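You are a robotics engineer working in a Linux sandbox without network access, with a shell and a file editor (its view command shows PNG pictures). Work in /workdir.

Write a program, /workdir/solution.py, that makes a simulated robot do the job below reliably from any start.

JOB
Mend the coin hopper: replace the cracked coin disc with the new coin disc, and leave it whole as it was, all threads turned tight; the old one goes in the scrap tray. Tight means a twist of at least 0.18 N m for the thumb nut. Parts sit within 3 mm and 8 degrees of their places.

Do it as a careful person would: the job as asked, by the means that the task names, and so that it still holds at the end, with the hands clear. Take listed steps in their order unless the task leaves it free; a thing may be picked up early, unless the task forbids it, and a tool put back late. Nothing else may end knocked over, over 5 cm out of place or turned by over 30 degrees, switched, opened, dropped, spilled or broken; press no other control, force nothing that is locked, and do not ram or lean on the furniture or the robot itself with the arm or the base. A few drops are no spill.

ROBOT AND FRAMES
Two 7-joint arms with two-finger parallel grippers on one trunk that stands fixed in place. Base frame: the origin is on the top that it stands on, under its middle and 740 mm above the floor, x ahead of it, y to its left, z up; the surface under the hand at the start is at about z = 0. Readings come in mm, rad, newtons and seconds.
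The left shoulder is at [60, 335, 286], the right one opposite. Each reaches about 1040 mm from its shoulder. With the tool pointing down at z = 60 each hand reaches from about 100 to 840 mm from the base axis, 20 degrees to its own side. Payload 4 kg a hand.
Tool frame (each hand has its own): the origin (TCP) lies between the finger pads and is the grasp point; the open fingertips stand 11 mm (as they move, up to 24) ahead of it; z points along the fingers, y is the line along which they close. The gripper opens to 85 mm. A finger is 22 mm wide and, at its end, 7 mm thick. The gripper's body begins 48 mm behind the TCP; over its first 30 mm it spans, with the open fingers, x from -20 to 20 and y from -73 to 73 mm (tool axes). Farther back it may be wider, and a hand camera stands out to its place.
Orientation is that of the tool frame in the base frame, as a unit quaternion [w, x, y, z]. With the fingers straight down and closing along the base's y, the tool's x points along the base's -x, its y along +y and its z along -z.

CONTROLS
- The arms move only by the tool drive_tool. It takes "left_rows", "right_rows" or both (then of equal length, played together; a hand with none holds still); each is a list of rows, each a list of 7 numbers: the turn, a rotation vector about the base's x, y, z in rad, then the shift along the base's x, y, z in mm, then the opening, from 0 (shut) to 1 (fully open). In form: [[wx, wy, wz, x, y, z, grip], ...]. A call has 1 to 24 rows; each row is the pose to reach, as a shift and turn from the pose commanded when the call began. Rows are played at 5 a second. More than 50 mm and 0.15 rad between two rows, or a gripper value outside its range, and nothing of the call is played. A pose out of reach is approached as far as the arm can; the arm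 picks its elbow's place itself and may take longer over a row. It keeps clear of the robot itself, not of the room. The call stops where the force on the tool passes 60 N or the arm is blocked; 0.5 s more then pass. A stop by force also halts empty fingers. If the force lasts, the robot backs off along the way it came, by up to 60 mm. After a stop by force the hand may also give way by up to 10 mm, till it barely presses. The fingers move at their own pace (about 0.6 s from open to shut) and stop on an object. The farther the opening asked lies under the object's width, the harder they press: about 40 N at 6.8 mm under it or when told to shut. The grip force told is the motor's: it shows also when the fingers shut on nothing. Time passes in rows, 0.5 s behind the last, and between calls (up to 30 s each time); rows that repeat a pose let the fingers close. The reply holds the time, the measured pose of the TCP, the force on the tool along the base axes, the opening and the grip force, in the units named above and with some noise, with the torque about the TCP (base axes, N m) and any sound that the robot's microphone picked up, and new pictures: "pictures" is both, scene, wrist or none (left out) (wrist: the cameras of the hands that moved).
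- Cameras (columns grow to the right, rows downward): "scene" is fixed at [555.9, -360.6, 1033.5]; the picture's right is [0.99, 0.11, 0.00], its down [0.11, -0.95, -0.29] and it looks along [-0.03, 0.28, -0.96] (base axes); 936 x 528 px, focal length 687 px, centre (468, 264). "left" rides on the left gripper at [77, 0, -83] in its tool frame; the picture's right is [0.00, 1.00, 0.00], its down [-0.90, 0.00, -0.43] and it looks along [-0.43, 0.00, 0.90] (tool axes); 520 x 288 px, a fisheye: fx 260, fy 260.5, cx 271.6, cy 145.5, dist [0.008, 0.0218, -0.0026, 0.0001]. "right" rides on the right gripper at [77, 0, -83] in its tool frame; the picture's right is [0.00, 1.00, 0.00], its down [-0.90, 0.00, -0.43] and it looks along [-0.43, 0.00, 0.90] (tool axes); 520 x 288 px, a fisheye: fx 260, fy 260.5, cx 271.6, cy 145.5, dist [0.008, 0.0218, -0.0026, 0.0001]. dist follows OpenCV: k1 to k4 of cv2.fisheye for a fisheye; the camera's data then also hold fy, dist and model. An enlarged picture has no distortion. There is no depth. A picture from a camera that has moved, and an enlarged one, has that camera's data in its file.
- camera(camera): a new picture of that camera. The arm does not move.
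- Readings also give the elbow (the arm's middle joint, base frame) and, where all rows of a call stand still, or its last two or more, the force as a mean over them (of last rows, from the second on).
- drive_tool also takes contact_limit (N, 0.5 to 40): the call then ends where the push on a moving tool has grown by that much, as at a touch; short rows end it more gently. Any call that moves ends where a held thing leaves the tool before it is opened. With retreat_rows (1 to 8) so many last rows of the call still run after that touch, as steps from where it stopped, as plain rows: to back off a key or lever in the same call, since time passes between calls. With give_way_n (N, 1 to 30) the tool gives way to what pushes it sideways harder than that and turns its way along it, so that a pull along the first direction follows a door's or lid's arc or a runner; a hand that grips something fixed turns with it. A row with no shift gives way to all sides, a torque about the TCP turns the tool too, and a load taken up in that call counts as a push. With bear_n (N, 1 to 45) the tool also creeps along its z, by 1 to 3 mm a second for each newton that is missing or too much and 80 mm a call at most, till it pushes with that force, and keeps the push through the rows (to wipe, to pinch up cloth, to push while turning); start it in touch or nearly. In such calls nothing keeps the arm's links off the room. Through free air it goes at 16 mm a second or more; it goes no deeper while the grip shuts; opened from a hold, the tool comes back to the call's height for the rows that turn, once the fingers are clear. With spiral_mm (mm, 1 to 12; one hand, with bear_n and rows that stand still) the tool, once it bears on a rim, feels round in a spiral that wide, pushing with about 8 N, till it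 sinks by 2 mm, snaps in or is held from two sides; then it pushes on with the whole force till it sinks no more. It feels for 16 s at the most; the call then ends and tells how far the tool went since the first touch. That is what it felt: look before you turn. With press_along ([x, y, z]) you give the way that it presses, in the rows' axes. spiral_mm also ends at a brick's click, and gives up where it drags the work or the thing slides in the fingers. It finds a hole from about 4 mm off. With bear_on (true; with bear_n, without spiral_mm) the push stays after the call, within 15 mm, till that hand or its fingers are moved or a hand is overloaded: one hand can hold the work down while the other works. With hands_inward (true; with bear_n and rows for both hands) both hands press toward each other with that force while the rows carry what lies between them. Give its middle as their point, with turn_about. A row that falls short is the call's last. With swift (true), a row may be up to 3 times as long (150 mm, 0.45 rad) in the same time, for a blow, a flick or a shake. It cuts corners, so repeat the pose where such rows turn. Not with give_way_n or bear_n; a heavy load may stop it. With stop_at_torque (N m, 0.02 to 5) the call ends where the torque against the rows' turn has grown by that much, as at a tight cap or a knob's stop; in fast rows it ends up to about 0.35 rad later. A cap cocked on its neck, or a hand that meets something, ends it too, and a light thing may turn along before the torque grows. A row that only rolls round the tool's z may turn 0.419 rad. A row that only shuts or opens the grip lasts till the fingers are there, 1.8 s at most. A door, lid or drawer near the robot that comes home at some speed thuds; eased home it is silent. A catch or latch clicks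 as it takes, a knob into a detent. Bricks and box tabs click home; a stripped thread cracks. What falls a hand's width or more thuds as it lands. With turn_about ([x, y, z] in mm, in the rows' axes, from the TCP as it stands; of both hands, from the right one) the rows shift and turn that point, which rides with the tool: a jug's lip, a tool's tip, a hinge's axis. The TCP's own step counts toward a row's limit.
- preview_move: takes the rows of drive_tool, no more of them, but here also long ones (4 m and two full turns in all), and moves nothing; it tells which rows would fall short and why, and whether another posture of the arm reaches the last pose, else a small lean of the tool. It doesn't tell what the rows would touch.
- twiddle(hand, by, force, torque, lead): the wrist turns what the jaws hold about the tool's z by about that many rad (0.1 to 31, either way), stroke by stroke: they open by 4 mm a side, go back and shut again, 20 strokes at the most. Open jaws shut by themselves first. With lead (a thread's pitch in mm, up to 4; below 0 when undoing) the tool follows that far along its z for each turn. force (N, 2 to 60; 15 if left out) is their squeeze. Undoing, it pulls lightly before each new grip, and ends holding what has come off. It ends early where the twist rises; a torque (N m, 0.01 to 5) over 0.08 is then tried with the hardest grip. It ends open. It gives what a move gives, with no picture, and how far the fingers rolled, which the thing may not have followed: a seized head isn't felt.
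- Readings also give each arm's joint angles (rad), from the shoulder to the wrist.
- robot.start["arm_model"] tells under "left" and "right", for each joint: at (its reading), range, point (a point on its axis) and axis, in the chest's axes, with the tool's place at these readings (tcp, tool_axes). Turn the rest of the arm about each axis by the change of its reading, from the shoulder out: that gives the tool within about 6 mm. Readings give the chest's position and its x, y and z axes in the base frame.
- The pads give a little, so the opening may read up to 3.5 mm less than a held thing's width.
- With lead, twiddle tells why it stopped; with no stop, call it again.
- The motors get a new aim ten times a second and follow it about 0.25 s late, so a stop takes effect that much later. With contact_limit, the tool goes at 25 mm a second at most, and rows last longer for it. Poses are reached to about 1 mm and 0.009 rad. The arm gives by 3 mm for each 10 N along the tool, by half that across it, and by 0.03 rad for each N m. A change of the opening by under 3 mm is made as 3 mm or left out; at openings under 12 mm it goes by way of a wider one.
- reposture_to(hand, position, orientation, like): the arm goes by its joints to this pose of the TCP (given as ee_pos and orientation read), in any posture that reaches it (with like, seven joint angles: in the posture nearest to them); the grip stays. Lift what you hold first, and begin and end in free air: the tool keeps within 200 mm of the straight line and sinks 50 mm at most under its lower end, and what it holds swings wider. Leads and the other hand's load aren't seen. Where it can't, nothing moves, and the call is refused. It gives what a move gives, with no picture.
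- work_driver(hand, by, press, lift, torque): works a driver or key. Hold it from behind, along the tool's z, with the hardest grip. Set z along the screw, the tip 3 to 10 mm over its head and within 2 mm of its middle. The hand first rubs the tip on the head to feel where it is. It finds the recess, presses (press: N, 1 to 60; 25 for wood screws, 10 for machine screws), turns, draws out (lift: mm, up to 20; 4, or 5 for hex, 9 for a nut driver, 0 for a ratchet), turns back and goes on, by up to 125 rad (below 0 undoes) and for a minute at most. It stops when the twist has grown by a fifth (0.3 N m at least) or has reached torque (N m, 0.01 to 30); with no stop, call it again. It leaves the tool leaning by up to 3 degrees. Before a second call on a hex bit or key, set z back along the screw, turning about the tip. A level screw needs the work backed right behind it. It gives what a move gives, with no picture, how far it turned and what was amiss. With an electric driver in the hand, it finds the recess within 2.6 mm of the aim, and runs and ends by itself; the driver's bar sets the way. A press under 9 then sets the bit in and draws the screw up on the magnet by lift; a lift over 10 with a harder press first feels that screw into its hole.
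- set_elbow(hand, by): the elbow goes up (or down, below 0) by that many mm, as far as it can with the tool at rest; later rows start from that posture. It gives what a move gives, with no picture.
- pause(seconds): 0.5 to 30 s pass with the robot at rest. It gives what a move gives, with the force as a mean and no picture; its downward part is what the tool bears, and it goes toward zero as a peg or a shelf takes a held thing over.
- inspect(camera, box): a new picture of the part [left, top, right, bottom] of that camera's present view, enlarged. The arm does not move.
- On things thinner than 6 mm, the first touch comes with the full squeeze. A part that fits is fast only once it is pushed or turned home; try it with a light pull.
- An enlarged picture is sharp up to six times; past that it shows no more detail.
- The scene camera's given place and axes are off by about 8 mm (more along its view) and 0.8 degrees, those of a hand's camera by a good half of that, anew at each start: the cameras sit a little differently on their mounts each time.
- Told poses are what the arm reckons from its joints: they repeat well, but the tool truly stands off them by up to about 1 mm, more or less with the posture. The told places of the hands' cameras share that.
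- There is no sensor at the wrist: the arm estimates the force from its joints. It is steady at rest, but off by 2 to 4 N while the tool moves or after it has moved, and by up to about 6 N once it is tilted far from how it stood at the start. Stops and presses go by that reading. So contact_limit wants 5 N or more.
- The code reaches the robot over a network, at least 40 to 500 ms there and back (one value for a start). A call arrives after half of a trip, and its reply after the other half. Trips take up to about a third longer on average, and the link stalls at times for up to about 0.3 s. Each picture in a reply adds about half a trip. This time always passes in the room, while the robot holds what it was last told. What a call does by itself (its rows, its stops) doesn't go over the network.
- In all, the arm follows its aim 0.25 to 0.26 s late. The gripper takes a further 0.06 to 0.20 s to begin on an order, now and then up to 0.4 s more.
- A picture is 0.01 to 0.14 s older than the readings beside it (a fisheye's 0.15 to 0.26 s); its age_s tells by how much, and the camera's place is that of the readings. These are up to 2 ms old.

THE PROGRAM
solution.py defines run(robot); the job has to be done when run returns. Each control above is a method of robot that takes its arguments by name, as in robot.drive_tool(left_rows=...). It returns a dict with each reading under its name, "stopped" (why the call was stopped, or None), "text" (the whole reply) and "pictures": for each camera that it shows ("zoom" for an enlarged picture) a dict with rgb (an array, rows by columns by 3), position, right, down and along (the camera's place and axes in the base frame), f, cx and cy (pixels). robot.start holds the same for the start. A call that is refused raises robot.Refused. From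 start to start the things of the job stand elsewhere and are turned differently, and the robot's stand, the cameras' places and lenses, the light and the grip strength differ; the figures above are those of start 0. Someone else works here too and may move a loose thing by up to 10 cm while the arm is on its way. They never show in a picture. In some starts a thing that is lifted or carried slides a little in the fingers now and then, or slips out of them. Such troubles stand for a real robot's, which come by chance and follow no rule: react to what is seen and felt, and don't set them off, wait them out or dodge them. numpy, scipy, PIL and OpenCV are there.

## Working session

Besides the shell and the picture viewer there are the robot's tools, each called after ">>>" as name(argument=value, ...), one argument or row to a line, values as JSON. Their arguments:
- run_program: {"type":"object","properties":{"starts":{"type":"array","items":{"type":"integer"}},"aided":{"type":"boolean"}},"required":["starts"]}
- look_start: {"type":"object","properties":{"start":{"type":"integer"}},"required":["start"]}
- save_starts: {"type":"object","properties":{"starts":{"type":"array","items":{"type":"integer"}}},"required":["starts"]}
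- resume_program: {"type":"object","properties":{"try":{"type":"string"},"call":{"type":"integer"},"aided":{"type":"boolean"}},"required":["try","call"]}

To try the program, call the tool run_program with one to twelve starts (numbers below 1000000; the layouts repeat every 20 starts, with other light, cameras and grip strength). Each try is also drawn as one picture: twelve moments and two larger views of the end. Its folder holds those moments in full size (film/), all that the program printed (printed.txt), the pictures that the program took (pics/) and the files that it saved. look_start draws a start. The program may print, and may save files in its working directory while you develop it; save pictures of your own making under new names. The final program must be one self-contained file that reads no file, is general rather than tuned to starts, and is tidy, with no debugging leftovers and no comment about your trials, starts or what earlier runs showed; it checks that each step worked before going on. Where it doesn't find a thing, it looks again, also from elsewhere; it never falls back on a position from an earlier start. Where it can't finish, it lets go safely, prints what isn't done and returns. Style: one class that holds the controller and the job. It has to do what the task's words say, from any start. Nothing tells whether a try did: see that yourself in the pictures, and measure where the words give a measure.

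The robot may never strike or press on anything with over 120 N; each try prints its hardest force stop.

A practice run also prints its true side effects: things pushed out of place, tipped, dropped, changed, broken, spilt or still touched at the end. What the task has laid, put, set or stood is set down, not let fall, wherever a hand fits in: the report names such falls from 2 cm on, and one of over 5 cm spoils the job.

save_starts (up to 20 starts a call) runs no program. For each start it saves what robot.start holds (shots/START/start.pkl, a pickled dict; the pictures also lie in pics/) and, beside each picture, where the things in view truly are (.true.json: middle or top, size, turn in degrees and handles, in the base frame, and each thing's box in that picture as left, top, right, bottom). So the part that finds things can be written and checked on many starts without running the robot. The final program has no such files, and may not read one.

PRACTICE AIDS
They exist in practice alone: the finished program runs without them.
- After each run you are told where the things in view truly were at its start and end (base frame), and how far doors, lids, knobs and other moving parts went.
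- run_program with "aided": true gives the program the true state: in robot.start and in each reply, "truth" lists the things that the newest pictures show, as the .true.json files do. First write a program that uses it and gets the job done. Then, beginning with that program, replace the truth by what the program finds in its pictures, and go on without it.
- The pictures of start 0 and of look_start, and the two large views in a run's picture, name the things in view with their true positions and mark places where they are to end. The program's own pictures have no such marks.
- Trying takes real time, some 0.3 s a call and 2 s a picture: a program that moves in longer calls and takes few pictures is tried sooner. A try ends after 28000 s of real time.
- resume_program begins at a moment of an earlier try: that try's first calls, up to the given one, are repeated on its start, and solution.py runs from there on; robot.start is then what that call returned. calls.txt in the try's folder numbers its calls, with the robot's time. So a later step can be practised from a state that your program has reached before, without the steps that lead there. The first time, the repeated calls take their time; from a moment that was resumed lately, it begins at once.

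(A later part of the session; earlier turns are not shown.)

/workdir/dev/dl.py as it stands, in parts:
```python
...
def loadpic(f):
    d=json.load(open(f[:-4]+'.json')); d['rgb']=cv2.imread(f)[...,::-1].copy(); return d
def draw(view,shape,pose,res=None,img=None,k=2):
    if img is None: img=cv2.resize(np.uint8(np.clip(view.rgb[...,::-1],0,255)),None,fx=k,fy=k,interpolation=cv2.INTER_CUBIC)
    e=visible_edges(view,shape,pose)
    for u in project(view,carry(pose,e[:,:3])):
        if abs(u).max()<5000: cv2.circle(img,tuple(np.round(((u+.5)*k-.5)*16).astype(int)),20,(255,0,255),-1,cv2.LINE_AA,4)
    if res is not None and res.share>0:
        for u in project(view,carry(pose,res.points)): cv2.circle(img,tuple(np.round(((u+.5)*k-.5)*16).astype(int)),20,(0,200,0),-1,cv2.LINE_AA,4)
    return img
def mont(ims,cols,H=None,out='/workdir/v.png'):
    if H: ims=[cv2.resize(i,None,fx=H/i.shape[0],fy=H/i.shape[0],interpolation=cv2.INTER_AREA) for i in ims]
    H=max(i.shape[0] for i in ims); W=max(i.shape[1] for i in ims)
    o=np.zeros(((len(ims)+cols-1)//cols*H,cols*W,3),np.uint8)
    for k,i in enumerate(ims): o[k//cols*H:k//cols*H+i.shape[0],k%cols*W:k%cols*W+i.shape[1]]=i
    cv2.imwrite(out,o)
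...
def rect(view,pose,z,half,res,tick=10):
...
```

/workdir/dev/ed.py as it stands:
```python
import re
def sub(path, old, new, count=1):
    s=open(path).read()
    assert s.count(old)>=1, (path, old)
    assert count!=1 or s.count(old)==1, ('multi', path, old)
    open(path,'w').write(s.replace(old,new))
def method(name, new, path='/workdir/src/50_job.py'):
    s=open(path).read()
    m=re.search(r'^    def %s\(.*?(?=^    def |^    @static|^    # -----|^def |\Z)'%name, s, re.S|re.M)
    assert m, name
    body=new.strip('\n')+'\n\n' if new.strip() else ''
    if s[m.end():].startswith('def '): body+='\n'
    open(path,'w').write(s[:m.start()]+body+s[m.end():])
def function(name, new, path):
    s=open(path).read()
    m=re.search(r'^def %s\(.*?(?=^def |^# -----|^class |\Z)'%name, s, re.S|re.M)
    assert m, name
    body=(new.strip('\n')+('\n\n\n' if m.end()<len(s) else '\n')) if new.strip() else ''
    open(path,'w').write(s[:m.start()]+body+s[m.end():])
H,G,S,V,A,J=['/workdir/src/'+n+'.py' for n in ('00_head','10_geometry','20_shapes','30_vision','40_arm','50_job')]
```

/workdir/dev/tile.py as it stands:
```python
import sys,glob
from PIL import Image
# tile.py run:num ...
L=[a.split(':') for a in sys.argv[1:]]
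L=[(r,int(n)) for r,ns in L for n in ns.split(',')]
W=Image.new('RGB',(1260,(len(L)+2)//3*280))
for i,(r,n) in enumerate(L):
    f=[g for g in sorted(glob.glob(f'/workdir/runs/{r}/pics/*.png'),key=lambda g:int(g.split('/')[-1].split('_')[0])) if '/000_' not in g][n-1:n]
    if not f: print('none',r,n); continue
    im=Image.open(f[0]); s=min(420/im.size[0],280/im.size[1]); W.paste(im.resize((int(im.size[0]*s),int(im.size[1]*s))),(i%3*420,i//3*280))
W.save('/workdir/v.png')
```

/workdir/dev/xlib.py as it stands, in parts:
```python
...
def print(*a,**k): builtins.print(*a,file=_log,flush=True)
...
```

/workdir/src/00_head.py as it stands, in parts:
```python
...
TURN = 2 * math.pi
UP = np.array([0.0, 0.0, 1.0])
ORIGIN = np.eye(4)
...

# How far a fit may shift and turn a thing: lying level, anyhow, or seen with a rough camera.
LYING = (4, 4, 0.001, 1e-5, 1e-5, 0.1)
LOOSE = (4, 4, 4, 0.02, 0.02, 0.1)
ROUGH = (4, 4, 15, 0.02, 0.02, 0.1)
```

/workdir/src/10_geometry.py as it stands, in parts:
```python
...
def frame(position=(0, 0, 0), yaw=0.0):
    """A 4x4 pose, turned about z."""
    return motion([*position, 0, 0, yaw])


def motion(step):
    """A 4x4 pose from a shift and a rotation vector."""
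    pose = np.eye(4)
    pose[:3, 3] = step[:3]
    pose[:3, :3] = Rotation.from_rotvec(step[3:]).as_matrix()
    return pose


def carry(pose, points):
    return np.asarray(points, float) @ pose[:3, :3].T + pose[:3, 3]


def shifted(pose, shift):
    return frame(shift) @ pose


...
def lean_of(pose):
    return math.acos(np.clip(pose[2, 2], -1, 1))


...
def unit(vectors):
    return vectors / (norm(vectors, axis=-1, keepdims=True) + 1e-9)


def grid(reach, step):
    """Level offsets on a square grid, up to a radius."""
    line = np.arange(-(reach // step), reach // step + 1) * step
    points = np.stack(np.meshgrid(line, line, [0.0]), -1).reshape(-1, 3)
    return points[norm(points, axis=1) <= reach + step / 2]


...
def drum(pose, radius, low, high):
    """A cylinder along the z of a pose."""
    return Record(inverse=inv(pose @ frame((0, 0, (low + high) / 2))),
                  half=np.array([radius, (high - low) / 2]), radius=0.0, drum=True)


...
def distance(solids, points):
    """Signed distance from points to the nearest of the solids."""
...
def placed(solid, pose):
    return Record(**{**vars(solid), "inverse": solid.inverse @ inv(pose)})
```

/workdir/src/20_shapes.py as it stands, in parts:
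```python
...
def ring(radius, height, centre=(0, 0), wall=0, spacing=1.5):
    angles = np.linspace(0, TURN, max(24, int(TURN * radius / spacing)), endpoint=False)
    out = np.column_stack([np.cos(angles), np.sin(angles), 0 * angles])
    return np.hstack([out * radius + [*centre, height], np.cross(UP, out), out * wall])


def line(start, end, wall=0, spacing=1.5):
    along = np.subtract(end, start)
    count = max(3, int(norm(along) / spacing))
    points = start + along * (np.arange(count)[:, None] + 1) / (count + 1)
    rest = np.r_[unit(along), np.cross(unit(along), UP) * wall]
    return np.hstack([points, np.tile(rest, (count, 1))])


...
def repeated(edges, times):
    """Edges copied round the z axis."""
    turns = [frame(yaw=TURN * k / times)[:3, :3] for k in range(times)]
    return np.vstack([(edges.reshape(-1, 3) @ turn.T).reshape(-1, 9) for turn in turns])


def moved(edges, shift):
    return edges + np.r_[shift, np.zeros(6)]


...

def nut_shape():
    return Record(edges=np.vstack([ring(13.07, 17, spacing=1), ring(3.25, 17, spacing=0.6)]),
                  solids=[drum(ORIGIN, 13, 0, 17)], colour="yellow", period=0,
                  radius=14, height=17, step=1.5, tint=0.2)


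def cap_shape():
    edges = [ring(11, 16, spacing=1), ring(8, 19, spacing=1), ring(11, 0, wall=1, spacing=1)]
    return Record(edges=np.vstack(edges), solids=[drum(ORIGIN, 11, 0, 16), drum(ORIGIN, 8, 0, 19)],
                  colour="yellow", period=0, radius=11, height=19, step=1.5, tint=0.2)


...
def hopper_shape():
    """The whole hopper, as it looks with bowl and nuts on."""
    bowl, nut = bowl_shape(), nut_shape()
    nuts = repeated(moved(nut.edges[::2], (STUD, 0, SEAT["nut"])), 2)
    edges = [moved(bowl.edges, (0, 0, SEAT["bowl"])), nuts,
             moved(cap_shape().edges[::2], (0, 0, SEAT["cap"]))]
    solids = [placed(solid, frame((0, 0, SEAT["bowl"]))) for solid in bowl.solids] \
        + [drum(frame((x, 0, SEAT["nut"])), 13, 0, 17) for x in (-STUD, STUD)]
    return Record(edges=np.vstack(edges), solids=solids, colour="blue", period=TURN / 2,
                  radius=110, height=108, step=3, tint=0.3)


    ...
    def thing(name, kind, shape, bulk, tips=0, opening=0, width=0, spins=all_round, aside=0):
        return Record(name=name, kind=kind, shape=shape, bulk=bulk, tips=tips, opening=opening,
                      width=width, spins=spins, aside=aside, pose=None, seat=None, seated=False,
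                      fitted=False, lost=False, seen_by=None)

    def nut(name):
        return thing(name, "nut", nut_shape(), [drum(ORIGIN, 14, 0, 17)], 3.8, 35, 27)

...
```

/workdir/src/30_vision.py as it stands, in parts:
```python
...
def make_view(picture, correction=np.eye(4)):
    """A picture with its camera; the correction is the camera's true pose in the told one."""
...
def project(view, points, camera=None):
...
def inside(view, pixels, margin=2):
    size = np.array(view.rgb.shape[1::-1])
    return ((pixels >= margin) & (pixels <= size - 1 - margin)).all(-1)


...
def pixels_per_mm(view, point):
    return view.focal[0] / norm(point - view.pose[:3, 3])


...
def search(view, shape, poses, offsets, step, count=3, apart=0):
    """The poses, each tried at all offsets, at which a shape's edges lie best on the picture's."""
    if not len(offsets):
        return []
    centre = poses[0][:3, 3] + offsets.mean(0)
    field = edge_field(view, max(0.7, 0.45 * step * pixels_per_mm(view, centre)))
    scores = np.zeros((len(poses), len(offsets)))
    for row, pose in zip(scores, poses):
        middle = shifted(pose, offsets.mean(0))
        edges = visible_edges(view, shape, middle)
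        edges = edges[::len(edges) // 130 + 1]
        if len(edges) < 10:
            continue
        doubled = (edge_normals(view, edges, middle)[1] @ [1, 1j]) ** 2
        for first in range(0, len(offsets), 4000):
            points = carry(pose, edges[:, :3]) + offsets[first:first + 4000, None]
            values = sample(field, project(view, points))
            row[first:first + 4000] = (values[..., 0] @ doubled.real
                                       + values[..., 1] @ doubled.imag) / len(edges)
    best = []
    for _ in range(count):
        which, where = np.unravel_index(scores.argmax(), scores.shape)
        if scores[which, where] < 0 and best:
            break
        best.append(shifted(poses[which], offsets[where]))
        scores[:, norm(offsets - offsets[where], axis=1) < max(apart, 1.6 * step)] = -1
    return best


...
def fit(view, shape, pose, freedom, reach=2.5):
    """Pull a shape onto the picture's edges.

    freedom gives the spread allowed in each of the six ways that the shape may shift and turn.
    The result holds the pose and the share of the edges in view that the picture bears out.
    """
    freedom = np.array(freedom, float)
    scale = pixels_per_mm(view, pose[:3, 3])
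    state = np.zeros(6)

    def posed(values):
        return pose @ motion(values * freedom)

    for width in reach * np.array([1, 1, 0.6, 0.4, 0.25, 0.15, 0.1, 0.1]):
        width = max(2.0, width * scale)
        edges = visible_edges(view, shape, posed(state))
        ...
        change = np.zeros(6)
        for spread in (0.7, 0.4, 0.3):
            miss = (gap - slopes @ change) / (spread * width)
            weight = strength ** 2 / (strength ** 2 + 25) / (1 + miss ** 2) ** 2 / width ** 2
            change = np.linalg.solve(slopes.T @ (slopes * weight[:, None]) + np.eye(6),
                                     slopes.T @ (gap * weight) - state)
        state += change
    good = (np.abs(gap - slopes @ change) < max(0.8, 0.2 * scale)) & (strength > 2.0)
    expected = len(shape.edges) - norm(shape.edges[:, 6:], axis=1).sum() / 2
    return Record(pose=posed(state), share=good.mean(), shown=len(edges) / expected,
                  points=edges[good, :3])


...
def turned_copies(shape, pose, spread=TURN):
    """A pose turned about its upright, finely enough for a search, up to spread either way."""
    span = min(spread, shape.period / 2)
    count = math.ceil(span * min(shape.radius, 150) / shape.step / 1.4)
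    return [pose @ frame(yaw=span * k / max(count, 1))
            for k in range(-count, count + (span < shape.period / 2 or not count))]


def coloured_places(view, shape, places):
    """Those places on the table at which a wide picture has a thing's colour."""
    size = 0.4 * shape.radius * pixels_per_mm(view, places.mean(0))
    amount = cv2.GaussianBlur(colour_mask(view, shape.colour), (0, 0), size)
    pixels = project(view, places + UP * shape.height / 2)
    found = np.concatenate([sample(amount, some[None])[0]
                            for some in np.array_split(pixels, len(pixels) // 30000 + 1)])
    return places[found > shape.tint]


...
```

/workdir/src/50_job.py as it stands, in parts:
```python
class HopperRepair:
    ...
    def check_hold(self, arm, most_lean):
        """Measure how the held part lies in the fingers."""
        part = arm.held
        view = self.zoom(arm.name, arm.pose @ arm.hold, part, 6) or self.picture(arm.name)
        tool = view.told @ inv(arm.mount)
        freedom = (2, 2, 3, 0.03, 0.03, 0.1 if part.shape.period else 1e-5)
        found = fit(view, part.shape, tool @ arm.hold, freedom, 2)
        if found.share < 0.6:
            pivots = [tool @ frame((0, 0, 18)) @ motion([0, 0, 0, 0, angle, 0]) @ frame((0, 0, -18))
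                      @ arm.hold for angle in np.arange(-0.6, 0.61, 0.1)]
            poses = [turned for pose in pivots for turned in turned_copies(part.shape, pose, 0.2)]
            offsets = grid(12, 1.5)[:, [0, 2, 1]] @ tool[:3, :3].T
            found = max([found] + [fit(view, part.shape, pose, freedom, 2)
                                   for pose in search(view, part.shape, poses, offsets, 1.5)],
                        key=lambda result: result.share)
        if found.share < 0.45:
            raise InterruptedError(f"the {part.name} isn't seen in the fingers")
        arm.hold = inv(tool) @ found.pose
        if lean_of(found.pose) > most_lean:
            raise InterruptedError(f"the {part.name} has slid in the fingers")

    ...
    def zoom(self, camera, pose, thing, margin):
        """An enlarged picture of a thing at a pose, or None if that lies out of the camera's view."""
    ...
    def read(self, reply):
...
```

View /workdir/v.png

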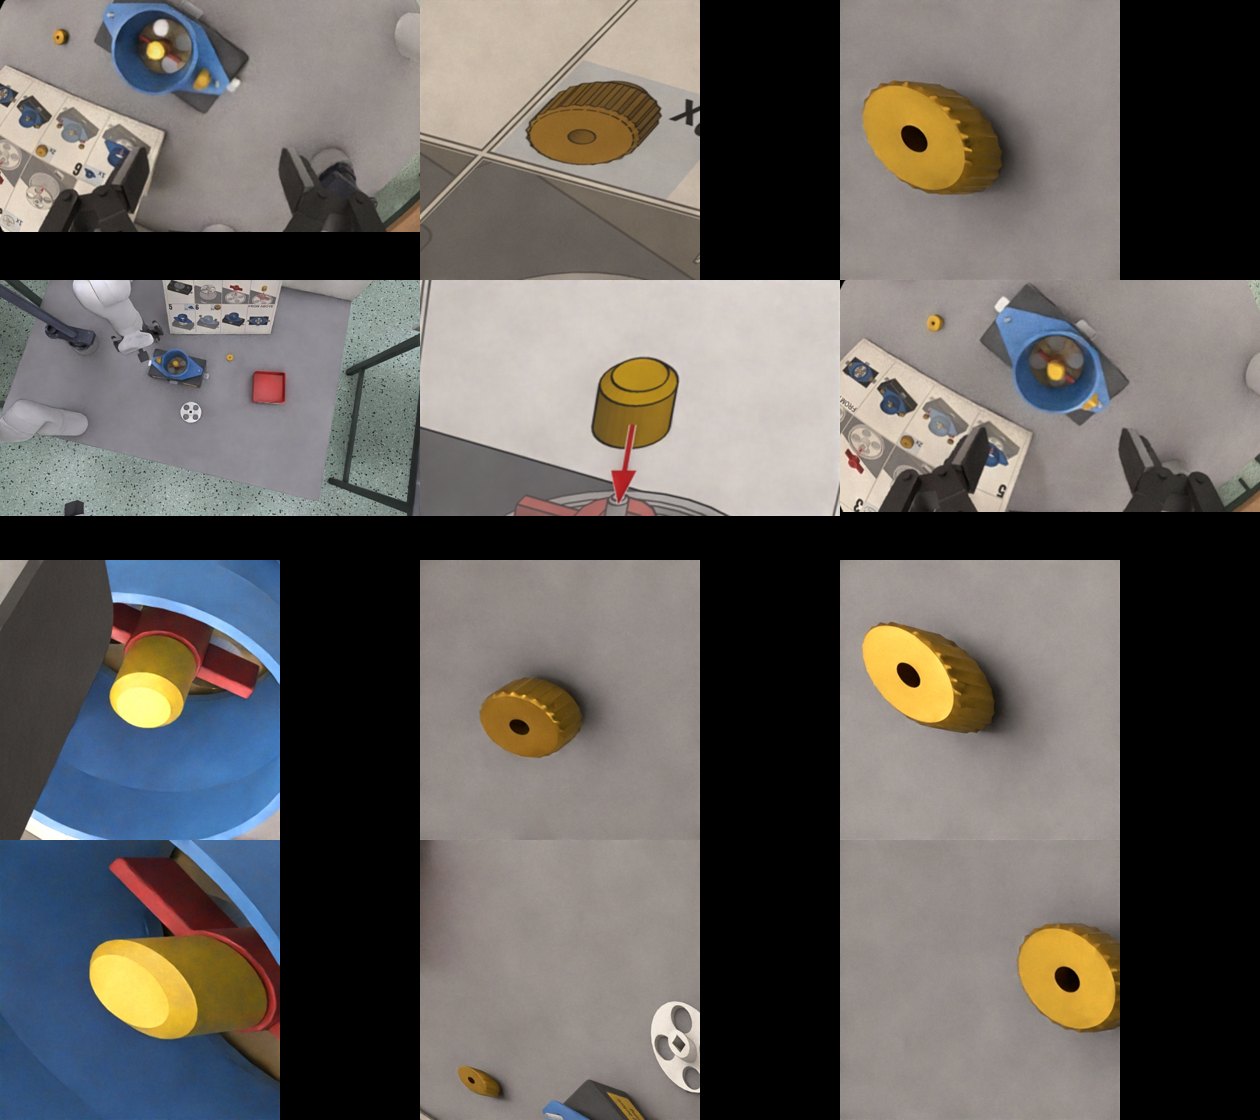

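```bash
cd /workdir && ls -d runs/031*; cat > /tmp/t1.py <<'E'
exec(open('/workdir/dev/dl.py').read())
# list zooms that contain given world points
cases={'031_start0':(373,-98,13),'031_start3':(463,195,8),'036_start211':(331,-17,71)}
for r,p in cases.items():
    fs=[g for g in sorted(glob.glob(f'/workdir/runs/{r}/pics/*.png'),key=lambda g:int(g.split('/')[-1].split('_')[0])) if '/000_' not in g]
    out=[]
    for i,f in enumerate(fs,1):
        if 'zoom' not in f: continue
        v=make_view(loadpic(f)); u=project(v,np.array([p],float))
        s=pixels_per_mm(v,np.array(p,float))
        if inside(v,u,10*s)[0]: out.append((i,round(s,1),round(norm(v.pose[:3,3]-p))))
    print(r,out)
E
python3 /tmp/t1.py; grep -h "DROP" runs/031_start55/log.txt runs/031_start67/log.txt runs/031_start56/log.txt| cut -c1-200 | tail -20
```

```text
runs/031_start0
runs/031_start3
runs/031_start55
runs/031_start56
runs/031_start67
runs/031_start75
031_start0 [(9, np.float64(1.4), 324), (10, np.float64(1.5), 379), (19, np.float64(8.1), 240), (24, np.float64(6.1), 320), (29, np.float64(5.6), 344), (34, np.float64(8.9), 1070), (37, np.float64(5.1), 384), (41, np.float64(8.9), 1070), (44, np.float64(6.0), 324), (46, np.float64(4.9), 392), (54, np.float64(4.2), 463), (57, np.float64(3.7), 437), (58, np.float64(3.3), 437), (60, np.float64(4.5), 431), (63, np.float64(4.9), 397), (70, np.float64(3.4), 573), (84, np.float64(6.1), 320), (89, np.float64(5.6), 344), (94, np.float64(8.9), 1070), (97, np.float64(5.1), 383), (101, np.float64(8.9), 1070), (104, np.float64(6.0), 324), (106, np.float64(4.9), 392), (114, np.float64(4.2), 462), (117, np.float64(3.6), 436), (118, np.float64(3.2), 436), (120, np.float64(4.5), 431), (122, np.float64(4.9), 396)]
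031_start3 [(23, np.float64(8.9), 219)]
036_start211 [(4, np.float64(3.3), 1008), (8, np.float64(1.9), 266), (9, np.float64(1.9), 218), (10, np.float64(1.9), 298), (11, np.float64(2.1), 217), (16, np.float64(10.5), 185), (49, np.float64(2.1), 228), (50, np.float64(1.5), 240), (76, np.float64(1.5), 237), (77, np.float64(2.1), 228), (108, np.float64(5.3), 369), (116, np.float64(5.3), 363)]
   DROP first thumb nut scene from [  7.  16. 372.] to [(array([-88.,  -0.,  67.]), 0), (array([ 84., 102.,  11.]), 39)]
   DROP first thumb nut left from [  7.  16. 372.] to [(array([-88.,  -0.,  67.]), 0), (array([ 84., 102.,  11.]), 39)]
   DROP second thumb nut scene from [-297.  246.   85.] to [(array([-236.,  184.,    9.]), 0), (array([181., 119.,   9.]), 0)]
   DROP second thumb nut left from [-297.  246.   85.] to [(array([-236.,  184.,    9.]), 0), (array([181., 119.,   9.]), 0)]
   DROP spindle cap scene from [-60. 149.  25.] to [(array([-64., 155.,  10.]), 0)]
   DROP spindle cap left from [-60. 149.  25.] to [(array([-64., 155.,  10.]), 0)]
   DROP cracked coin disc scene from [172.  83. 133.] to [(array([117.,  97.,  10.]), 0)]
   DROP cracked coin disc left from [172.  83. 133.] to [(array([117.,  97.,  10.]), 0)]
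   DROP cracked coin disc scene from [217. 131.  79.] to [(array([150., 110.,  21.]), 17)]
   DROP cracked coin disc left from [217. 131.  79.] to [(array([150., 110.,  21.]), 17)]
   DROP first thumb nut scene from [  61. -114.   85.] to [(array([-87.,   0.,  67.]), 0), (array([ 76., -73.,   9.]), 0)]
   DROP first thumb nut right from [  61. -114.   85.] to [(array([-87.,   0.,  67.]), 0), (array([ 76., -73.,   9.]), 0)]
   DROP bowl scene from [ 133. -146.  144.] to [(array([  1.,  -2., 170.]), 3)]
   DROP bowl right from [ 133. -146.  144.] to [(array([  1.,  -2., 170.]), 3)]
   DROP spindle cap scene from [  90. -151.   25.] to [(array([ 1., -0., 89.]), 0)]
   DROP spindle cap right from [  90. -151.   25.] to [(array([ 1., -0., 89.]), 0)]
   DROP cracked coin disc scene from [212.  54. 131.] to [(array([ 1., -0., 56.]), 0)]
   DROP cracked coin disc right from [212.  54. 131.] to [(array([ 1., -0., 56.]), 0)]
   DROP new coin disc scene from [ -0.  -0. 108.] to [(array([198., -15.,  10.]), 0)]
   DROP new coin disc right from [ -0.  -0. 108.] to [(array([198., -15.,  10.]), 0)]
```

```bash
cd /workdir && python3 dev/tile.py 031_start0:19,24,29,34,37,44 031_start3:23 036_start211:108,116
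```

```text
(no output)
```

View /workdir/v.png

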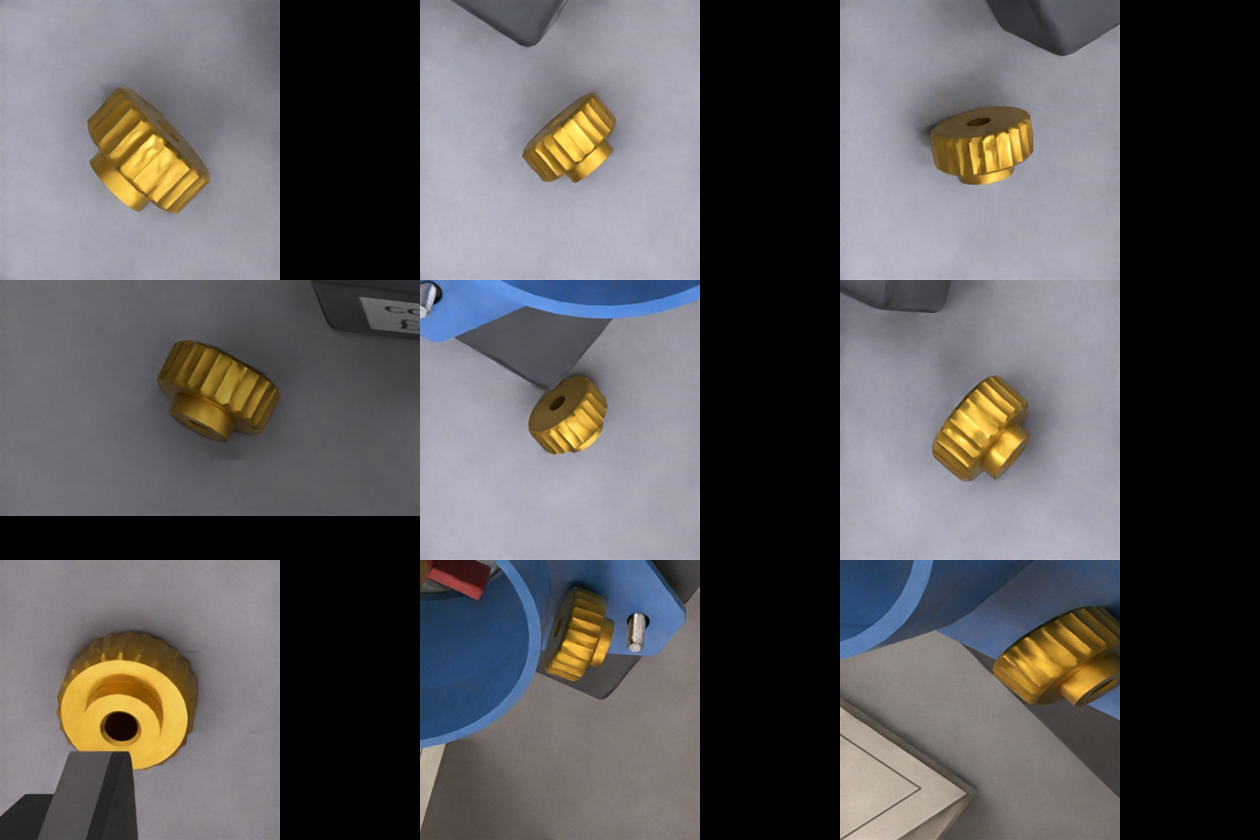

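```bash
cd /workdir && python3 - <<'E'
exec(open('/workdir/dev/ed.py').read())
sub(H,'''# How far a fit may shift and turn a thing: lying level, anyhow, or seen with a rough camera.
''','''# How far a fit may shift and turn a thing: on the table, about level, seen roughly, or fallen.
''')
sub(H,'''ROUGH = (4, 4, 15, 0.02, 0.02, 0.1)
''','''ROUGH = (4, 4, 15, 0.02, 0.02, 0.1)
TUMBLED = (8, 8, 8, 0.15, 0.15, 0.1)
''')
function('nut_shape','''
def nut_shape():
    head = [ring(13.07, 17, spacing=1), ring(3.25, 17, spacing=0.6)]
    under = np.vstack([ring(13.07, 6, wall=1, spacing=1), ring(7.5, 0, wall=1, spacing=0.8),
                       ring(3.25, 0, spacing=1)])
    under[:, 8] = -1
    return Record(edges=np.vstack([*head, under]),
                  solids=[drum(ORIGIN, 13.7, 6.2, 16.8), drum(ORIGIN, 7.5, 0, 6)],
                  colour="yellow", period=0, radius=14, height=17, step=1.5, tint=0.2)
''',S)
sub(S,"ring(11, 0, wall=1, spacing=1)]","ring(11, 0, spacing=1)]")
sub(S,"nuts = repeated(moved(nut.edges[::2],","nuts = repeated(moved(nut.edges[nut.edges[:, 2] == nut.height][::2],")
function('visible_edges','''
def contours(solid, camera):
    """The edges along which a drum turns away from a camera, if that sees it from the side."""
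    towards = unit(carry(solid.inverse, camera))
    if not solid.drum or abs(towards[2]) > 0.7:
        return []
    side, along = solid.half[0] * unit(np.cross(UP, towards)), solid.half[1] * UP
    return [line(*carry(inv(solid.inverse), [point - along, point + along]), spacing=0.7)
            for point in (side, -side)]


def visible_edges(view, shape, pose, every=1):
    """The rows of a shape's edges that face the camera and that nothing covers."""
    camera = view.pose[:3, 3]
    sides = [side for solid in shape.solids for side in contours(solid, carry(inv(pose), camera))]
    edges = np.vstack([shape.edges, *sides])[::every]
    points = carry(pose, edges[:, :3])
    towards = unit(camera - points)
    facing = ((edges[:, 6:] @ pose[:3, :3].T) * towards).sum(1) >= 0
    rays = points[:, None] + towards[:, None] * np.geomspace(1.5, 110, 40)[:, None]
    depths = np.minimum(np.arange(30, 190, 3), norm(points - camera, axis=1)[:, None] - 1.5)
    clear = (distance(shape.solids, carry(inv(pose), rays)).min(1) > -0.2) \\
        & (distance(view.hidden, camera - towards[:, None] * depths[..., None]).min(1) > 0.5)
    return edges[facing & clear]
''',V)
sub(V,'''        edges = visible_edges(view, shape, middle)
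        edges = edges[::len(edges) // 130 + 1]
''','''        edges = visible_edges(view, shape, middle, len(shape.edges) // 160 + 1)
''')
sub(V,'''        scores[:, norm(offsets - offsets[where], axis=1) < max(apart, 1.6 * step)] = -1
''','''        alike = np.array(poses)[:, :3, 2] @ poses[which][:3, 2] > 0.9
        scores[np.ix_(alike, norm(offsets - offsets[where], axis=1) < max(apart, 1.6 * step))] = -1
''')
sub(V,"expected = len(shape.edges) - norm(shape.edges[:, 6:], axis=1).sum() / 2","expected = len(shape.edges) - shape.edges[:, 6:].any(1).sum() / 2")
sub(V,'''def coloured_places(''','''def tumbled_copies(shape, pose):
    """A pose leaning every way about the thing's middle; only round parts fall right over."""
    middle = frame(shape.height / 2 * UP)
    leans = grid(30 / shape.radius if shape.period else TURN / 2, 1.2 / math.sqrt(shape.radius))
    return [pose @ middle @ motion([0, 0, 0, *lean]) @ inv(middle) for lean in leans]


def locate(view, shape, pose, reach, freedom):
    """The best fit of a shape within some reach of a pose."""
    step = max(min(shape.step, 2), 1.5 / pixels_per_mm(view, pose[:3, 3]))
    if freedom is TUMBLED:
        guesses, count, apart = tumbled_copies(shape, pose), 12, 5
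    else:
        depths = 8 * np.arange(-round(freedom[2] / 5), round(freedom[2] / 5) + 1)
        guesses = [shifted(pose, depth * unit((pose - view.pose)[:3, 3])) for depth in depths]
        count, apart = 3, 0
    poses = [turned for guess in guesses
             for turned in turned_copies(shape, guess, reach / min(shape.radius, 100))]
    starts = [pose] + search(view, shape, poses, grid(reach, step), step, count, apart)
    return max((fit(view, shape, start, freedom, 1.3 * step) for start in starts),
               key=lambda result: (result.share - 0.4) * result.shown)


def coloured_places(''')
sub(V,"    freedom = np.array(freedom, float)\n","    freedom = np.array([*freedom[:5], freedom[5] if shape.period else 1e-5])\n")
sub(J,"freedom = (2, 2, 3, 0.03, 0.03, 0.1 if part.shape.period else 1e-5)","freedom = (2, 2, 3, 0.03, 0.03, 0.1)")
method('sight','''
    def sight(self, thing, camera, pose, reach, freedom):
        """A close look for a thing within some reach of a pose: the view and the fit, if good."""
        view = self.zoom(camera, pose, thing, reach + 3)
        if view is None:
            return None, None
        for arm in self.arms.values():
            if arm.held is not None:
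                view.hidden += [placed(solid, arm.pose @ arm.hold) for solid in arm.held.bulk]
        found = locate(view, thing.shape, pose, reach, freedom)
        good = found.share > (0.58 if freedom is TUMBLED else 0.45) and found.shown > 0.25
        return view, found if good else None
''')
E
cat >> dev/dl.py <<'E'
def picfile(r,n): return [g for g in sorted(glob.glob(f'/workdir/runs/{r}/pics/*.png'),key=lambda g:int(g.split('/')[-1].split('_')[0])) if '/000_' not in g][n-1]
def corr(r):
    import re
    l=[l for l in open(f'/workdir/runs/{r}/log.txt') if 'CAL' in l][0]; v=[float(x) for x in re.findall(r'-?\d+\.\d*',l)[:6]]
    return motion([*v[:3],*np.radians(v[3:])])
E
cat > dev/t_tumble.py <<'E'
exec(open('/workdir/dev/dl.py').read())
cases=[('031_start0',(373,-98,13),[19,24,29,37,44,54,70]),('031_start3',(463,195,8),[23]),('036_start211',(331,-17,71),[16,108]),('036_start211',(572,52,8),[23,41])]
sh=nut_shape(); ims=[]; rng=np.random.default_rng(0)
for r,p,ns in cases:
    for n in ns:
        v=make_view(loadpic(picfile(r,n)),corr(r)); t=time.time()
        P=frame(np.array(p)+(*rng.uniform(-7,7,2),-12))
        f=locate(v,sh,P,14,TUMBLED)
        print(r,n,f'{f.share:.2f} {f.shown:.2f}',carry(f.pose,(0,0,8.5))-p,f'lean {math.degrees(lean_of(f.pose)):.0f} dir {math.degrees(math.atan2(f.pose[1,2],f.pose[0,2])):.0f} {time.time()-t:.1f}s')
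        ims.append(draw(v,sh,f.pose,f,k=1 if v.rgb.shape[0]>400 else 2))
mont(ims,4,300)
E
python3 dev/t_tumble.py
```

```text
031_start0 19 0.64 1.15 [ -1.44  -2.63 -11.18] lean 96 dir 69 1.3s
031_start0 24 0.55 1.15 [-1.16 -0.39 -0.5 ] lean 96 dir 71 1.3s
031_start0 29 0.41 0.59 [ 2.31  3.62 -3.97] lean 8 dir -117 1.3s
031_start0 37 0.72 0.96 [2.34 1.32 3.29] lean 90 dir 72 1.2s
031_start0 44 0.42 1.15 [ 0.39  7.6  -2.72] lean 103 dir -19 1.2s
031_start0 54 0.79 0.59 [ 0.19 -1.55 -1.37] lean 90 dir 72 1.3s
031_start0 70 0.65 1.05 [-1.03  2.58  1.65] lean 90 dir 71 1.2s
031_start3 23 0.53 0.59 [-1.32 -2.56  1.92] lean 24 dir 41 1.2s
036_start211 16 0.57 0.86 [ 0.73  0.15 -0.01] lean 89 dir 7 1.2s
036_start211 108 0.45 1.13 [-2.46  5.07 -7.73] lean 92 dir 11 1.2s
036_start211 23 0.09 0.59 [-6.48 -5.15 -3.9 ] lean 1 dir 60 1.2s
036_start211 41 0.26 0.94 [12.77 10.44 -3.12] lean 19 dir 10 1.2s
```

View /workdir/v.png

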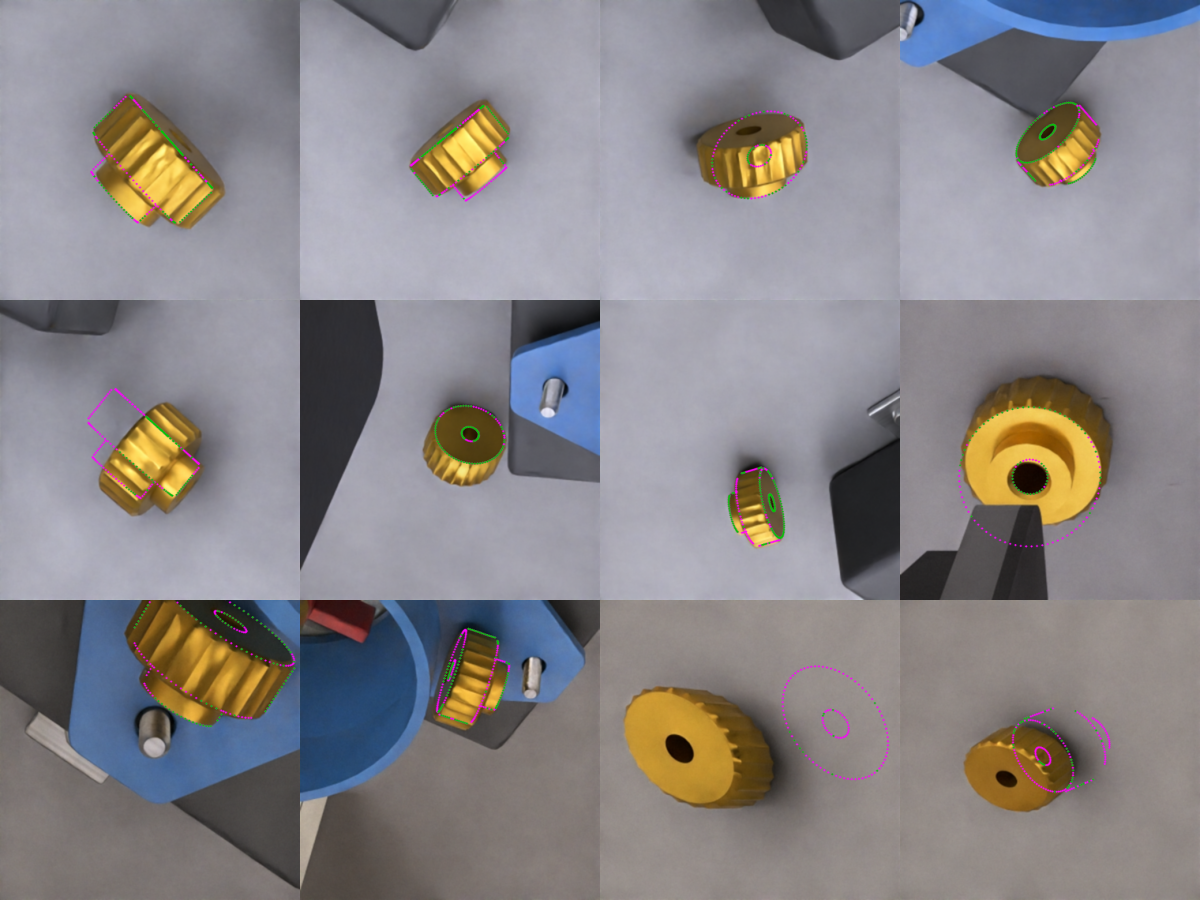

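```bash
cd /workdir && grep "SIGHT first" runs/036_start211/log.txt | head -3
```

```text
   SIGHT first thumb nut share 0.97/1.00 cpu 0.2 [487.7 -19.9  57.2] -0.1 lean 0.0 
   SIGHT first thumb nut share 0.97/1.00 cpu 0.2 [593.2  75.6  -0. ] 42.8 lean 0.0 
   SIGHT first thumb nut share 0.99/1.00 cpu 0.2 [593.2  75.7  -0. ] 42.8 lean 0.0 
```

```bash
cd /workdir && cat > /tmp/t2.py <<'E'
exec(open('/workdir/dev/dl.py').read())
def lp(p,lean,d): return frame(p,math.radians(d))@motion([0,0,0,0,math.radians(lean),0])@frame((0,0,-8.5))
cases=[('031_start0',lp((373,-98,13.3),90,72),[19,24,29,44]),('031_start3',lp((463,195,8.5),180,0),[23]),('036_start211',lp((331,-17,71),90,7),[16])]
sh=nut_shape(); ims=[]
for r,P,ns in cases:
    for n in ns:
        v=make_view(loadpic(picfile(r,n)),corr(r))
        f=max((fit(v,sh,shifted(P,o),(2,2,2,.02,.02,.1),1.5) for o in grid(2,1)),key=lambda f:f.share)
        print(r,n,f'{f.share:.2f} {f.shown:.2f}',(f.pose-P)[:3,3],f'lean {math.degrees(lean_of(f.pose)):.0f}')
        im=draw(v,sh,f.pose,f,k=3); c=project(v,carry(f.pose,[(0,0,8.5)]))[0]*3; s=int(pixels_per_mm(v,P[:3,3])*3*20)
        im=cv2.copyMakeBorder(im,s,s,s,s,0); x,y=c.astype(int); ims.append(im[y:y+2*s,x:x+2*s])
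mont(ims,3,420)
E
python3 /tmp/t2.py
```

```text
031_start0 19 0.74 1.10 [-0.59  0.35  1.18] lean 90
031_start0 24 0.70 1.12 [0.94 0.58 1.11] lean 90
031_start0 29 0.64 1.03 [0.31 1.3  0.83] lean 90
031_start0 44 0.71 0.92 [-1.03  1.17 -0.81] lean 90
031_start3 23 0.47 0.94 [-0.46 -1.55 -0.24] lean 180
036_start211 16 0.71 0.87 [1.09 1.32 1.66] lean 90
```

View /workdir/v.png

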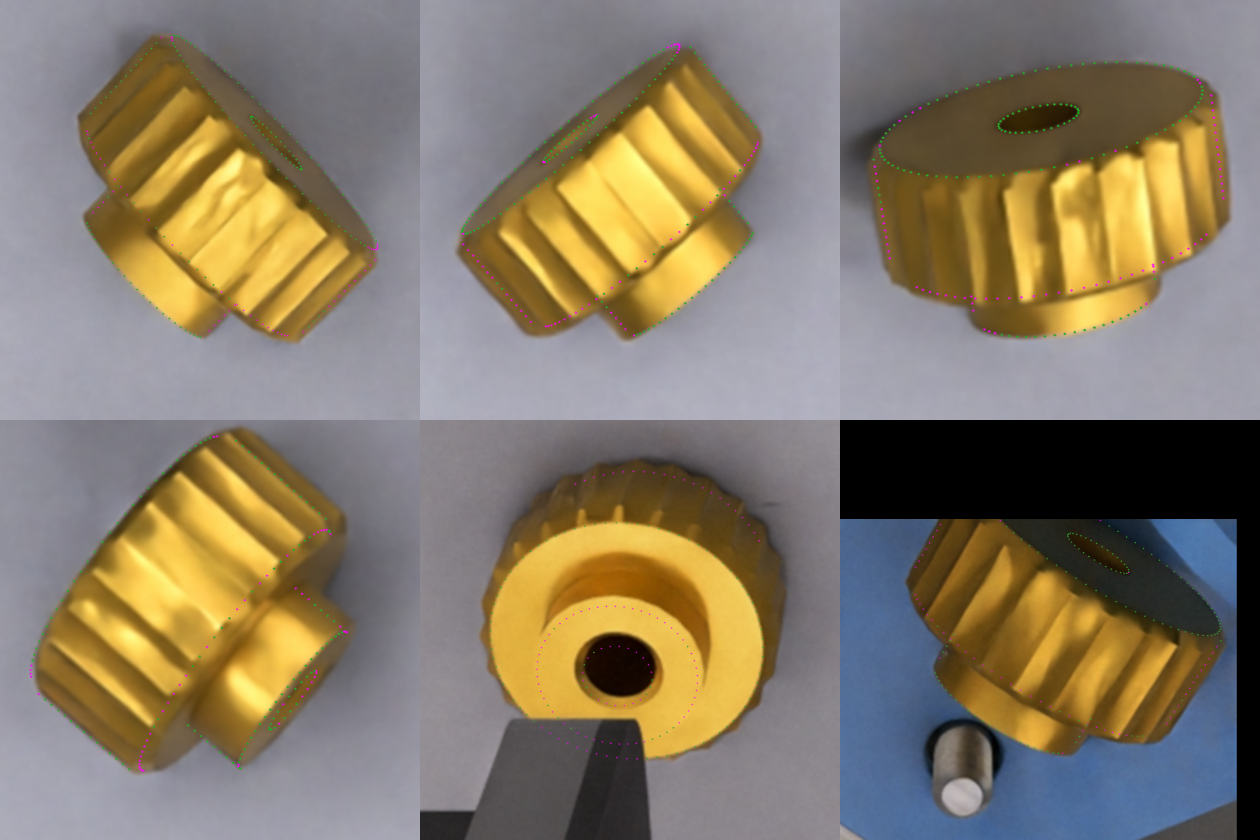

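```bash
cd /workdir && cat > /tmp/t3.py <<'E'
exec(open('/workdir/dev/dl.py').read())
def lp(p,lean,d): return frame(p,math.radians(d))@motion([0,0,0,0,math.radians(lean),0])@frame((0,0,-8.5))
cases=[('031_start0',lp((373,-97.2,14),90,72),[19,24,29,44,37,70]),('031_start3',lp((463,195,8.5),180,0),[23]),('036_start211',lp((331.5,-16.5,71.5),90,7),[16,108])]
Vs=[(make_view(loadpic(picfile(r,n)),corr(r)),P) for r,P,ns in cases for n in ns]
def shape(zl,rb,rr,rl):
    head = [ring(13.07, 17, spacing=1), ring(3.25, 17, spacing=0.6)]
    under = np.vstack([ring(rl, zl, wall=1, spacing=1), ring(rb, 0, wall=1, spacing=0.8), ring(3.25, 0.5, spacing=1)])
    under[:, 8] = -1
    return Record(edges=np.vstack([*head, under]),solids=[drum(ORIGIN, rr, zl+.8, 16.2), drum(ORIGIN, rb, 0.4, zl)],period=0)
def score(p): return [max(fit(v,shape(*p),shifted(P,o),(2,2,2,.03,.03,.1),1.5).share for o in grid(1,1)) for v,P in Vs]
p=[5,7.7,14,13.07]; print(p,np.array(score(p)))
for i,vals in enumerate([(4.7,5.0,5.3,5.6),(7.4,7.6,7.8,8.0),(13.6,13.8,14,14.2),(12.9,13.1,13.3)]):
    s=[np.mean(score(p[:i]+[x]+p[i+1:])) for x in vals]; p[i]=vals[int(np.argmax(s))]; print(vals,np.round(s,3).tolist())
print(p,np.array(score(p)))
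E
timeout 550 python3 /tmp/t3.py
```

```text
[5, 7.7, 14, 13.07] [0.89 0.82 0.79 0.77 0.84 0.85 0.57 0.89 0.74]
(4.7, 5.0, 5.3, 5.6) [0.704, 0.795, 0.756, 0.723]
(7.4, 7.6, 7.8, 8.0) [0.755, 0.787, 0.815, 0.815]
(13.6, 13.8, 14, 14.2) [0.799, 0.785, 0.815, 0.867]
(12.9, 13.1, 13.3) [0.87, 0.861, 0.807]
[5.0, 7.8, 14.2, 12.9] [0.9  0.9  0.89 0.74 0.93 0.86 0.77 0.98 0.85]
```

```bash
cd /workdir && python3 - <<'E'
exec(open('/workdir/dev/ed.py').read())
function('nut_shape','''
def nut_shape():
    top = [ring(13.07, 17, spacing=1), ring(3.25, 17, spacing=0.6)]
    under = np.vstack([ring(13, 5, wall=1, spacing=1), ring(7.8, 0, wall=1, spacing=0.8),
                       ring(3.25, 0.5, spacing=1)])
    under[:, 6:] -= UP
    solids = [drum(ORIGIN, 14.2, 5.8, 16.2), drum(ORIGIN, 7.9, 0.4, 5)]
    return Record(edges=np.vstack([*top, under]), solids=solids, colour="yellow", period=0,
                  radius=14, height=17, step=1.5, tint=0.2)
''',S)
E
cat > dev/t_tumble.py <<'E'
exec(open('/workdir/dev/dl.py').read())
cases=[('031_start0',(373,-98,14),(90,72),[19,24,29,37,44,54,70]),('031_start3',(463,195,8),(180,0),[23]),('036_start211',(331,-17,71),(90,7),[16,108]),('036_start211',(593,76,8),(0,0),[23,41])]
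sh=nut_shape(); ims=[]; rng=np.random.default_rng(0); ok=0
for r,p,(l,d),ns in cases:
    ax=(frame(yaw=math.radians(d))@motion([0,0,0,0,math.radians(l),0]))[:3,2]
    for n in ns:
        v=make_view(loadpic(picfile(r,n)),corr(r)); o=[]
        for k in range(3):
            t=time.time(); P=frame(np.array(p)+(*rng.uniform(-7,7,2),rng.uniform(-16,-6)),rng.uniform(0,6))
            f=locate(v,sh,P,14,TUMBLED); a=math.degrees(math.acos(min(1,f.pose[:3,2]@ax))); e=norm(carry(f.pose,(0,0,8.5))-p)
            o.append(f'{f.share:.2f}/{f.shown:.2f} {a:3.0f}d {e:2.0f}mm'); ok+=a<8
        print(r,n,' | '.join(o),f'{time.time()-t:.1f}s')
        ims.append(draw(v,sh,f.pose,f,k=1 if v.rgb.shape[0]>400 else 2))
mont(ims,4,300); print(ok,'of',3*len(ims))
E
python3 dev/t_tumble.py
```

```text
031_start0 19 0.58/1.12   7d 11mm | 0.93/1.08   0d  1mm | 0.51/1.12   7d  2mm 1.3s
031_start0 24 0.54/1.13   7d 15mm | 0.88/1.10   0d  1mm | 0.54/1.12   6d  1mm 1.3s
031_start0 29 0.89/0.99   1d  2mm | 0.88/0.99   1d  2mm | 0.90/0.99   1d  2mm 1.3s
031_start0 37 0.89/0.94   1d  1mm | 0.89/0.94   1d  1mm | 0.90/0.94   1d  1mm 1.4s
031_start0 44 0.74/0.91   1d  1mm | 0.77/0.91   1d  2mm | 0.77/0.91   1d  2mm 1.3s
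031_start0 54 0.81/0.58  85d 12mm | 0.83/0.58  85d 12mm | 0.72/0.58   1d  3mm 1.4s
031_start0 70 0.86/1.02   1d  2mm | 0.86/1.02   1d  2mm | 0.88/1.02   1d  2mm 1.4s
031_start3 23 0.78/0.83   1d  1mm | 0.78/0.83   1d  1mm | 0.75/0.83   1d  1mm 1.3s
036_start211 16 0.97/0.83   0d  2mm | 0.98/0.84   0d  2mm | 0.98/0.84   0d  2mm 1.4s
036_start211 108 0.85/1.08   1d  3mm | 0.62/0.91 179d  7mm | 0.84/1.08   1d  3mm 1.4s
036_start211 23 0.80/0.58   0d  3mm | 0.78/0.58   0d  3mm | 0.74/0.58   0d  4mm 1.3s
036_start211 41 0.81/0.83   0d  1mm | 0.82/0.83   1d  4mm | 0.84/0.83   1d  3mm 1.4s
33 of 36
```

```bash
cd /workdir && python3 - <<'E'
exec(open('/workdir/dev/ed.py').read())
sub(V,"leans = grid(30 / shape.radius if shape.period else TURN / 2, 1.2 / math.sqrt(shape.radius))","leans = grid(30 / shape.radius, 8 / shape.radius) if shape.period else grid(TURN / 2, 0.17)")
sub(V,"tumbled_copies(shape, pose), 12, 5","tumbled_copies(shape, pose), 20, 0")
E
python3 dev/t_tumble.py
```

```text
031_start0 19 0.64/1.12   7d 15mm | 0.93/1.08   0d  1mm | 0.94/1.08   0d  1mm 3.6s
031_start0 24 0.89/1.10   0d  1mm | 0.88/1.10   0d  1mm | 0.55/1.12   7d 16mm 3.7s
031_start0 29 0.89/1.00   1d  2mm | 0.88/1.00   1d  2mm | 0.90/0.99   1d  2mm 3.7s
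031_start0 37 0.91/0.94   1d  1mm | 0.91/0.94   1d  1mm | 0.90/0.94   1d  1mm 4.0s
031_start0 44 0.75/0.91   1d  1mm | 0.74/0.91   1d  2mm | 0.75/0.91   1d  2mm 3.6s
031_start0 54 0.84/0.58  85d 12mm | 0.85/0.58   1d  3mm | 0.87/0.58   1d  2mm 3.6s
031_start0 70 0.88/1.02   1d  2mm | 0.87/1.02   1d  2mm | 0.86/1.03   1d  2mm 3.9s
031_start3 23 0.74/0.83   1d  1mm | 0.77/0.83   1d  1mm | 0.75/0.83   1d  1mm 3.4s
036_start211 16 0.96/0.84   0d  2mm | 0.97/0.83   0d  2mm | 0.97/0.83   0d  2mm 3.7s
036_start211 108 0.84/1.07   1d  3mm | 0.84/1.08   1d  3mm | 0.85/1.07   1d  3mm 3.9s
036_start211 23 0.81/0.58   0d  4mm | 0.78/0.58   0d  3mm | 0.74/0.58   0d  4mm 4.0s
036_start211 41 0.84/0.83   1d  3mm | 0.82/0.83   1d  4mm | 0.84/0.83   1d  3mm 3.9s
35 of 36
```

```bash
cd /workdir && python3 - <<'E'
exec(open('/workdir/dev/ed.py').read())
sub(V,"poses[which][:3, 2] > 0.9\n","poses[which][:3, 2] > 0.992\n")
sub(V,"tumbled_copies(shape, pose), 20, 0","tumbled_copies(shape, pose), 30, 0")
E
python3 dev/t_tumble.py
```

```text
031_start0 19 0.95/1.09   0d  1mm | 0.93/1.08   0d  1mm | 0.94/1.08   0d  1mm 4.8s
031_start0 24 0.89/1.10   0d  1mm | 0.88/1.10   0d  1mm | 0.89/1.10   0d  1mm 3.9s
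031_start0 29 0.90/1.00   1d  2mm | 0.88/0.99   1d  2mm | 0.90/0.99   1d  2mm 3.9s
031_start0 37 0.93/0.94   1d  1mm | 0.91/0.94   1d  1mm | 0.90/0.94   1d  1mm 4.6s
031_start0 44 0.75/0.91   1d  1mm | 0.74/0.91   1d  2mm | 0.76/0.91   1d  2mm 4.5s
031_start0 54 0.87/0.58  85d 12mm | 0.86/0.58   0d  3mm | 0.87/0.58   1d  1mm 4.6s
031_start0 70 0.88/1.02   1d  2mm | 0.88/1.02   1d  2mm | 0.89/1.02   1d  2mm 4.7s
031_start3 23 0.78/0.83   1d  1mm | 0.77/0.83   0d  1mm | 0.77/0.83   0d  1mm 4.7s
036_start211 16 0.97/0.83   0d  2mm | 0.98/0.84   0d  2mm | 0.97/0.84   0d  2mm 4.6s
036_start211 108 0.85/1.08   1d  3mm | 0.84/1.08   1d  3mm | 0.85/1.07   1d  3mm 4.1s
036_start211 23 0.81/0.58   0d  4mm | 0.78/0.58   0d  3mm | 0.76/0.58   0d  4mm 4.5s
036_start211 41 0.86/0.83   1d  2mm | 0.84/0.83   1d  3mm | 0.84/0.83   1d  3mm 4.0s
35 of 36
```

```bash
cd /workdir && cat > /tmp/t4.py <<'E'
exec(open('/workdir/dev/dl.py').read())
r='036_start211'; ims=[]; Hp=frame((400.1,-20.1,0))
for n in (21,27,33,36):
    f=picfile(r,n)
    while 'left' not in f: n+=1; f=picfile(r,n)
    v=make_view(loadpic(f),corr(r)); print(n,carry(inv(Hp),v.pose[:3,3]))
    ims.append(rect(v,Hp,2,(150,110),0.5))
mont(ims,2)
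E
python3 /tmp/t4.py
```

```text
21 [-44.72 -66.14 334.17]
27 [ 52.13 -60.38 334.47]
37 [  7.45  20.   334.78]
37 [  7.45  20.   334.78]
```

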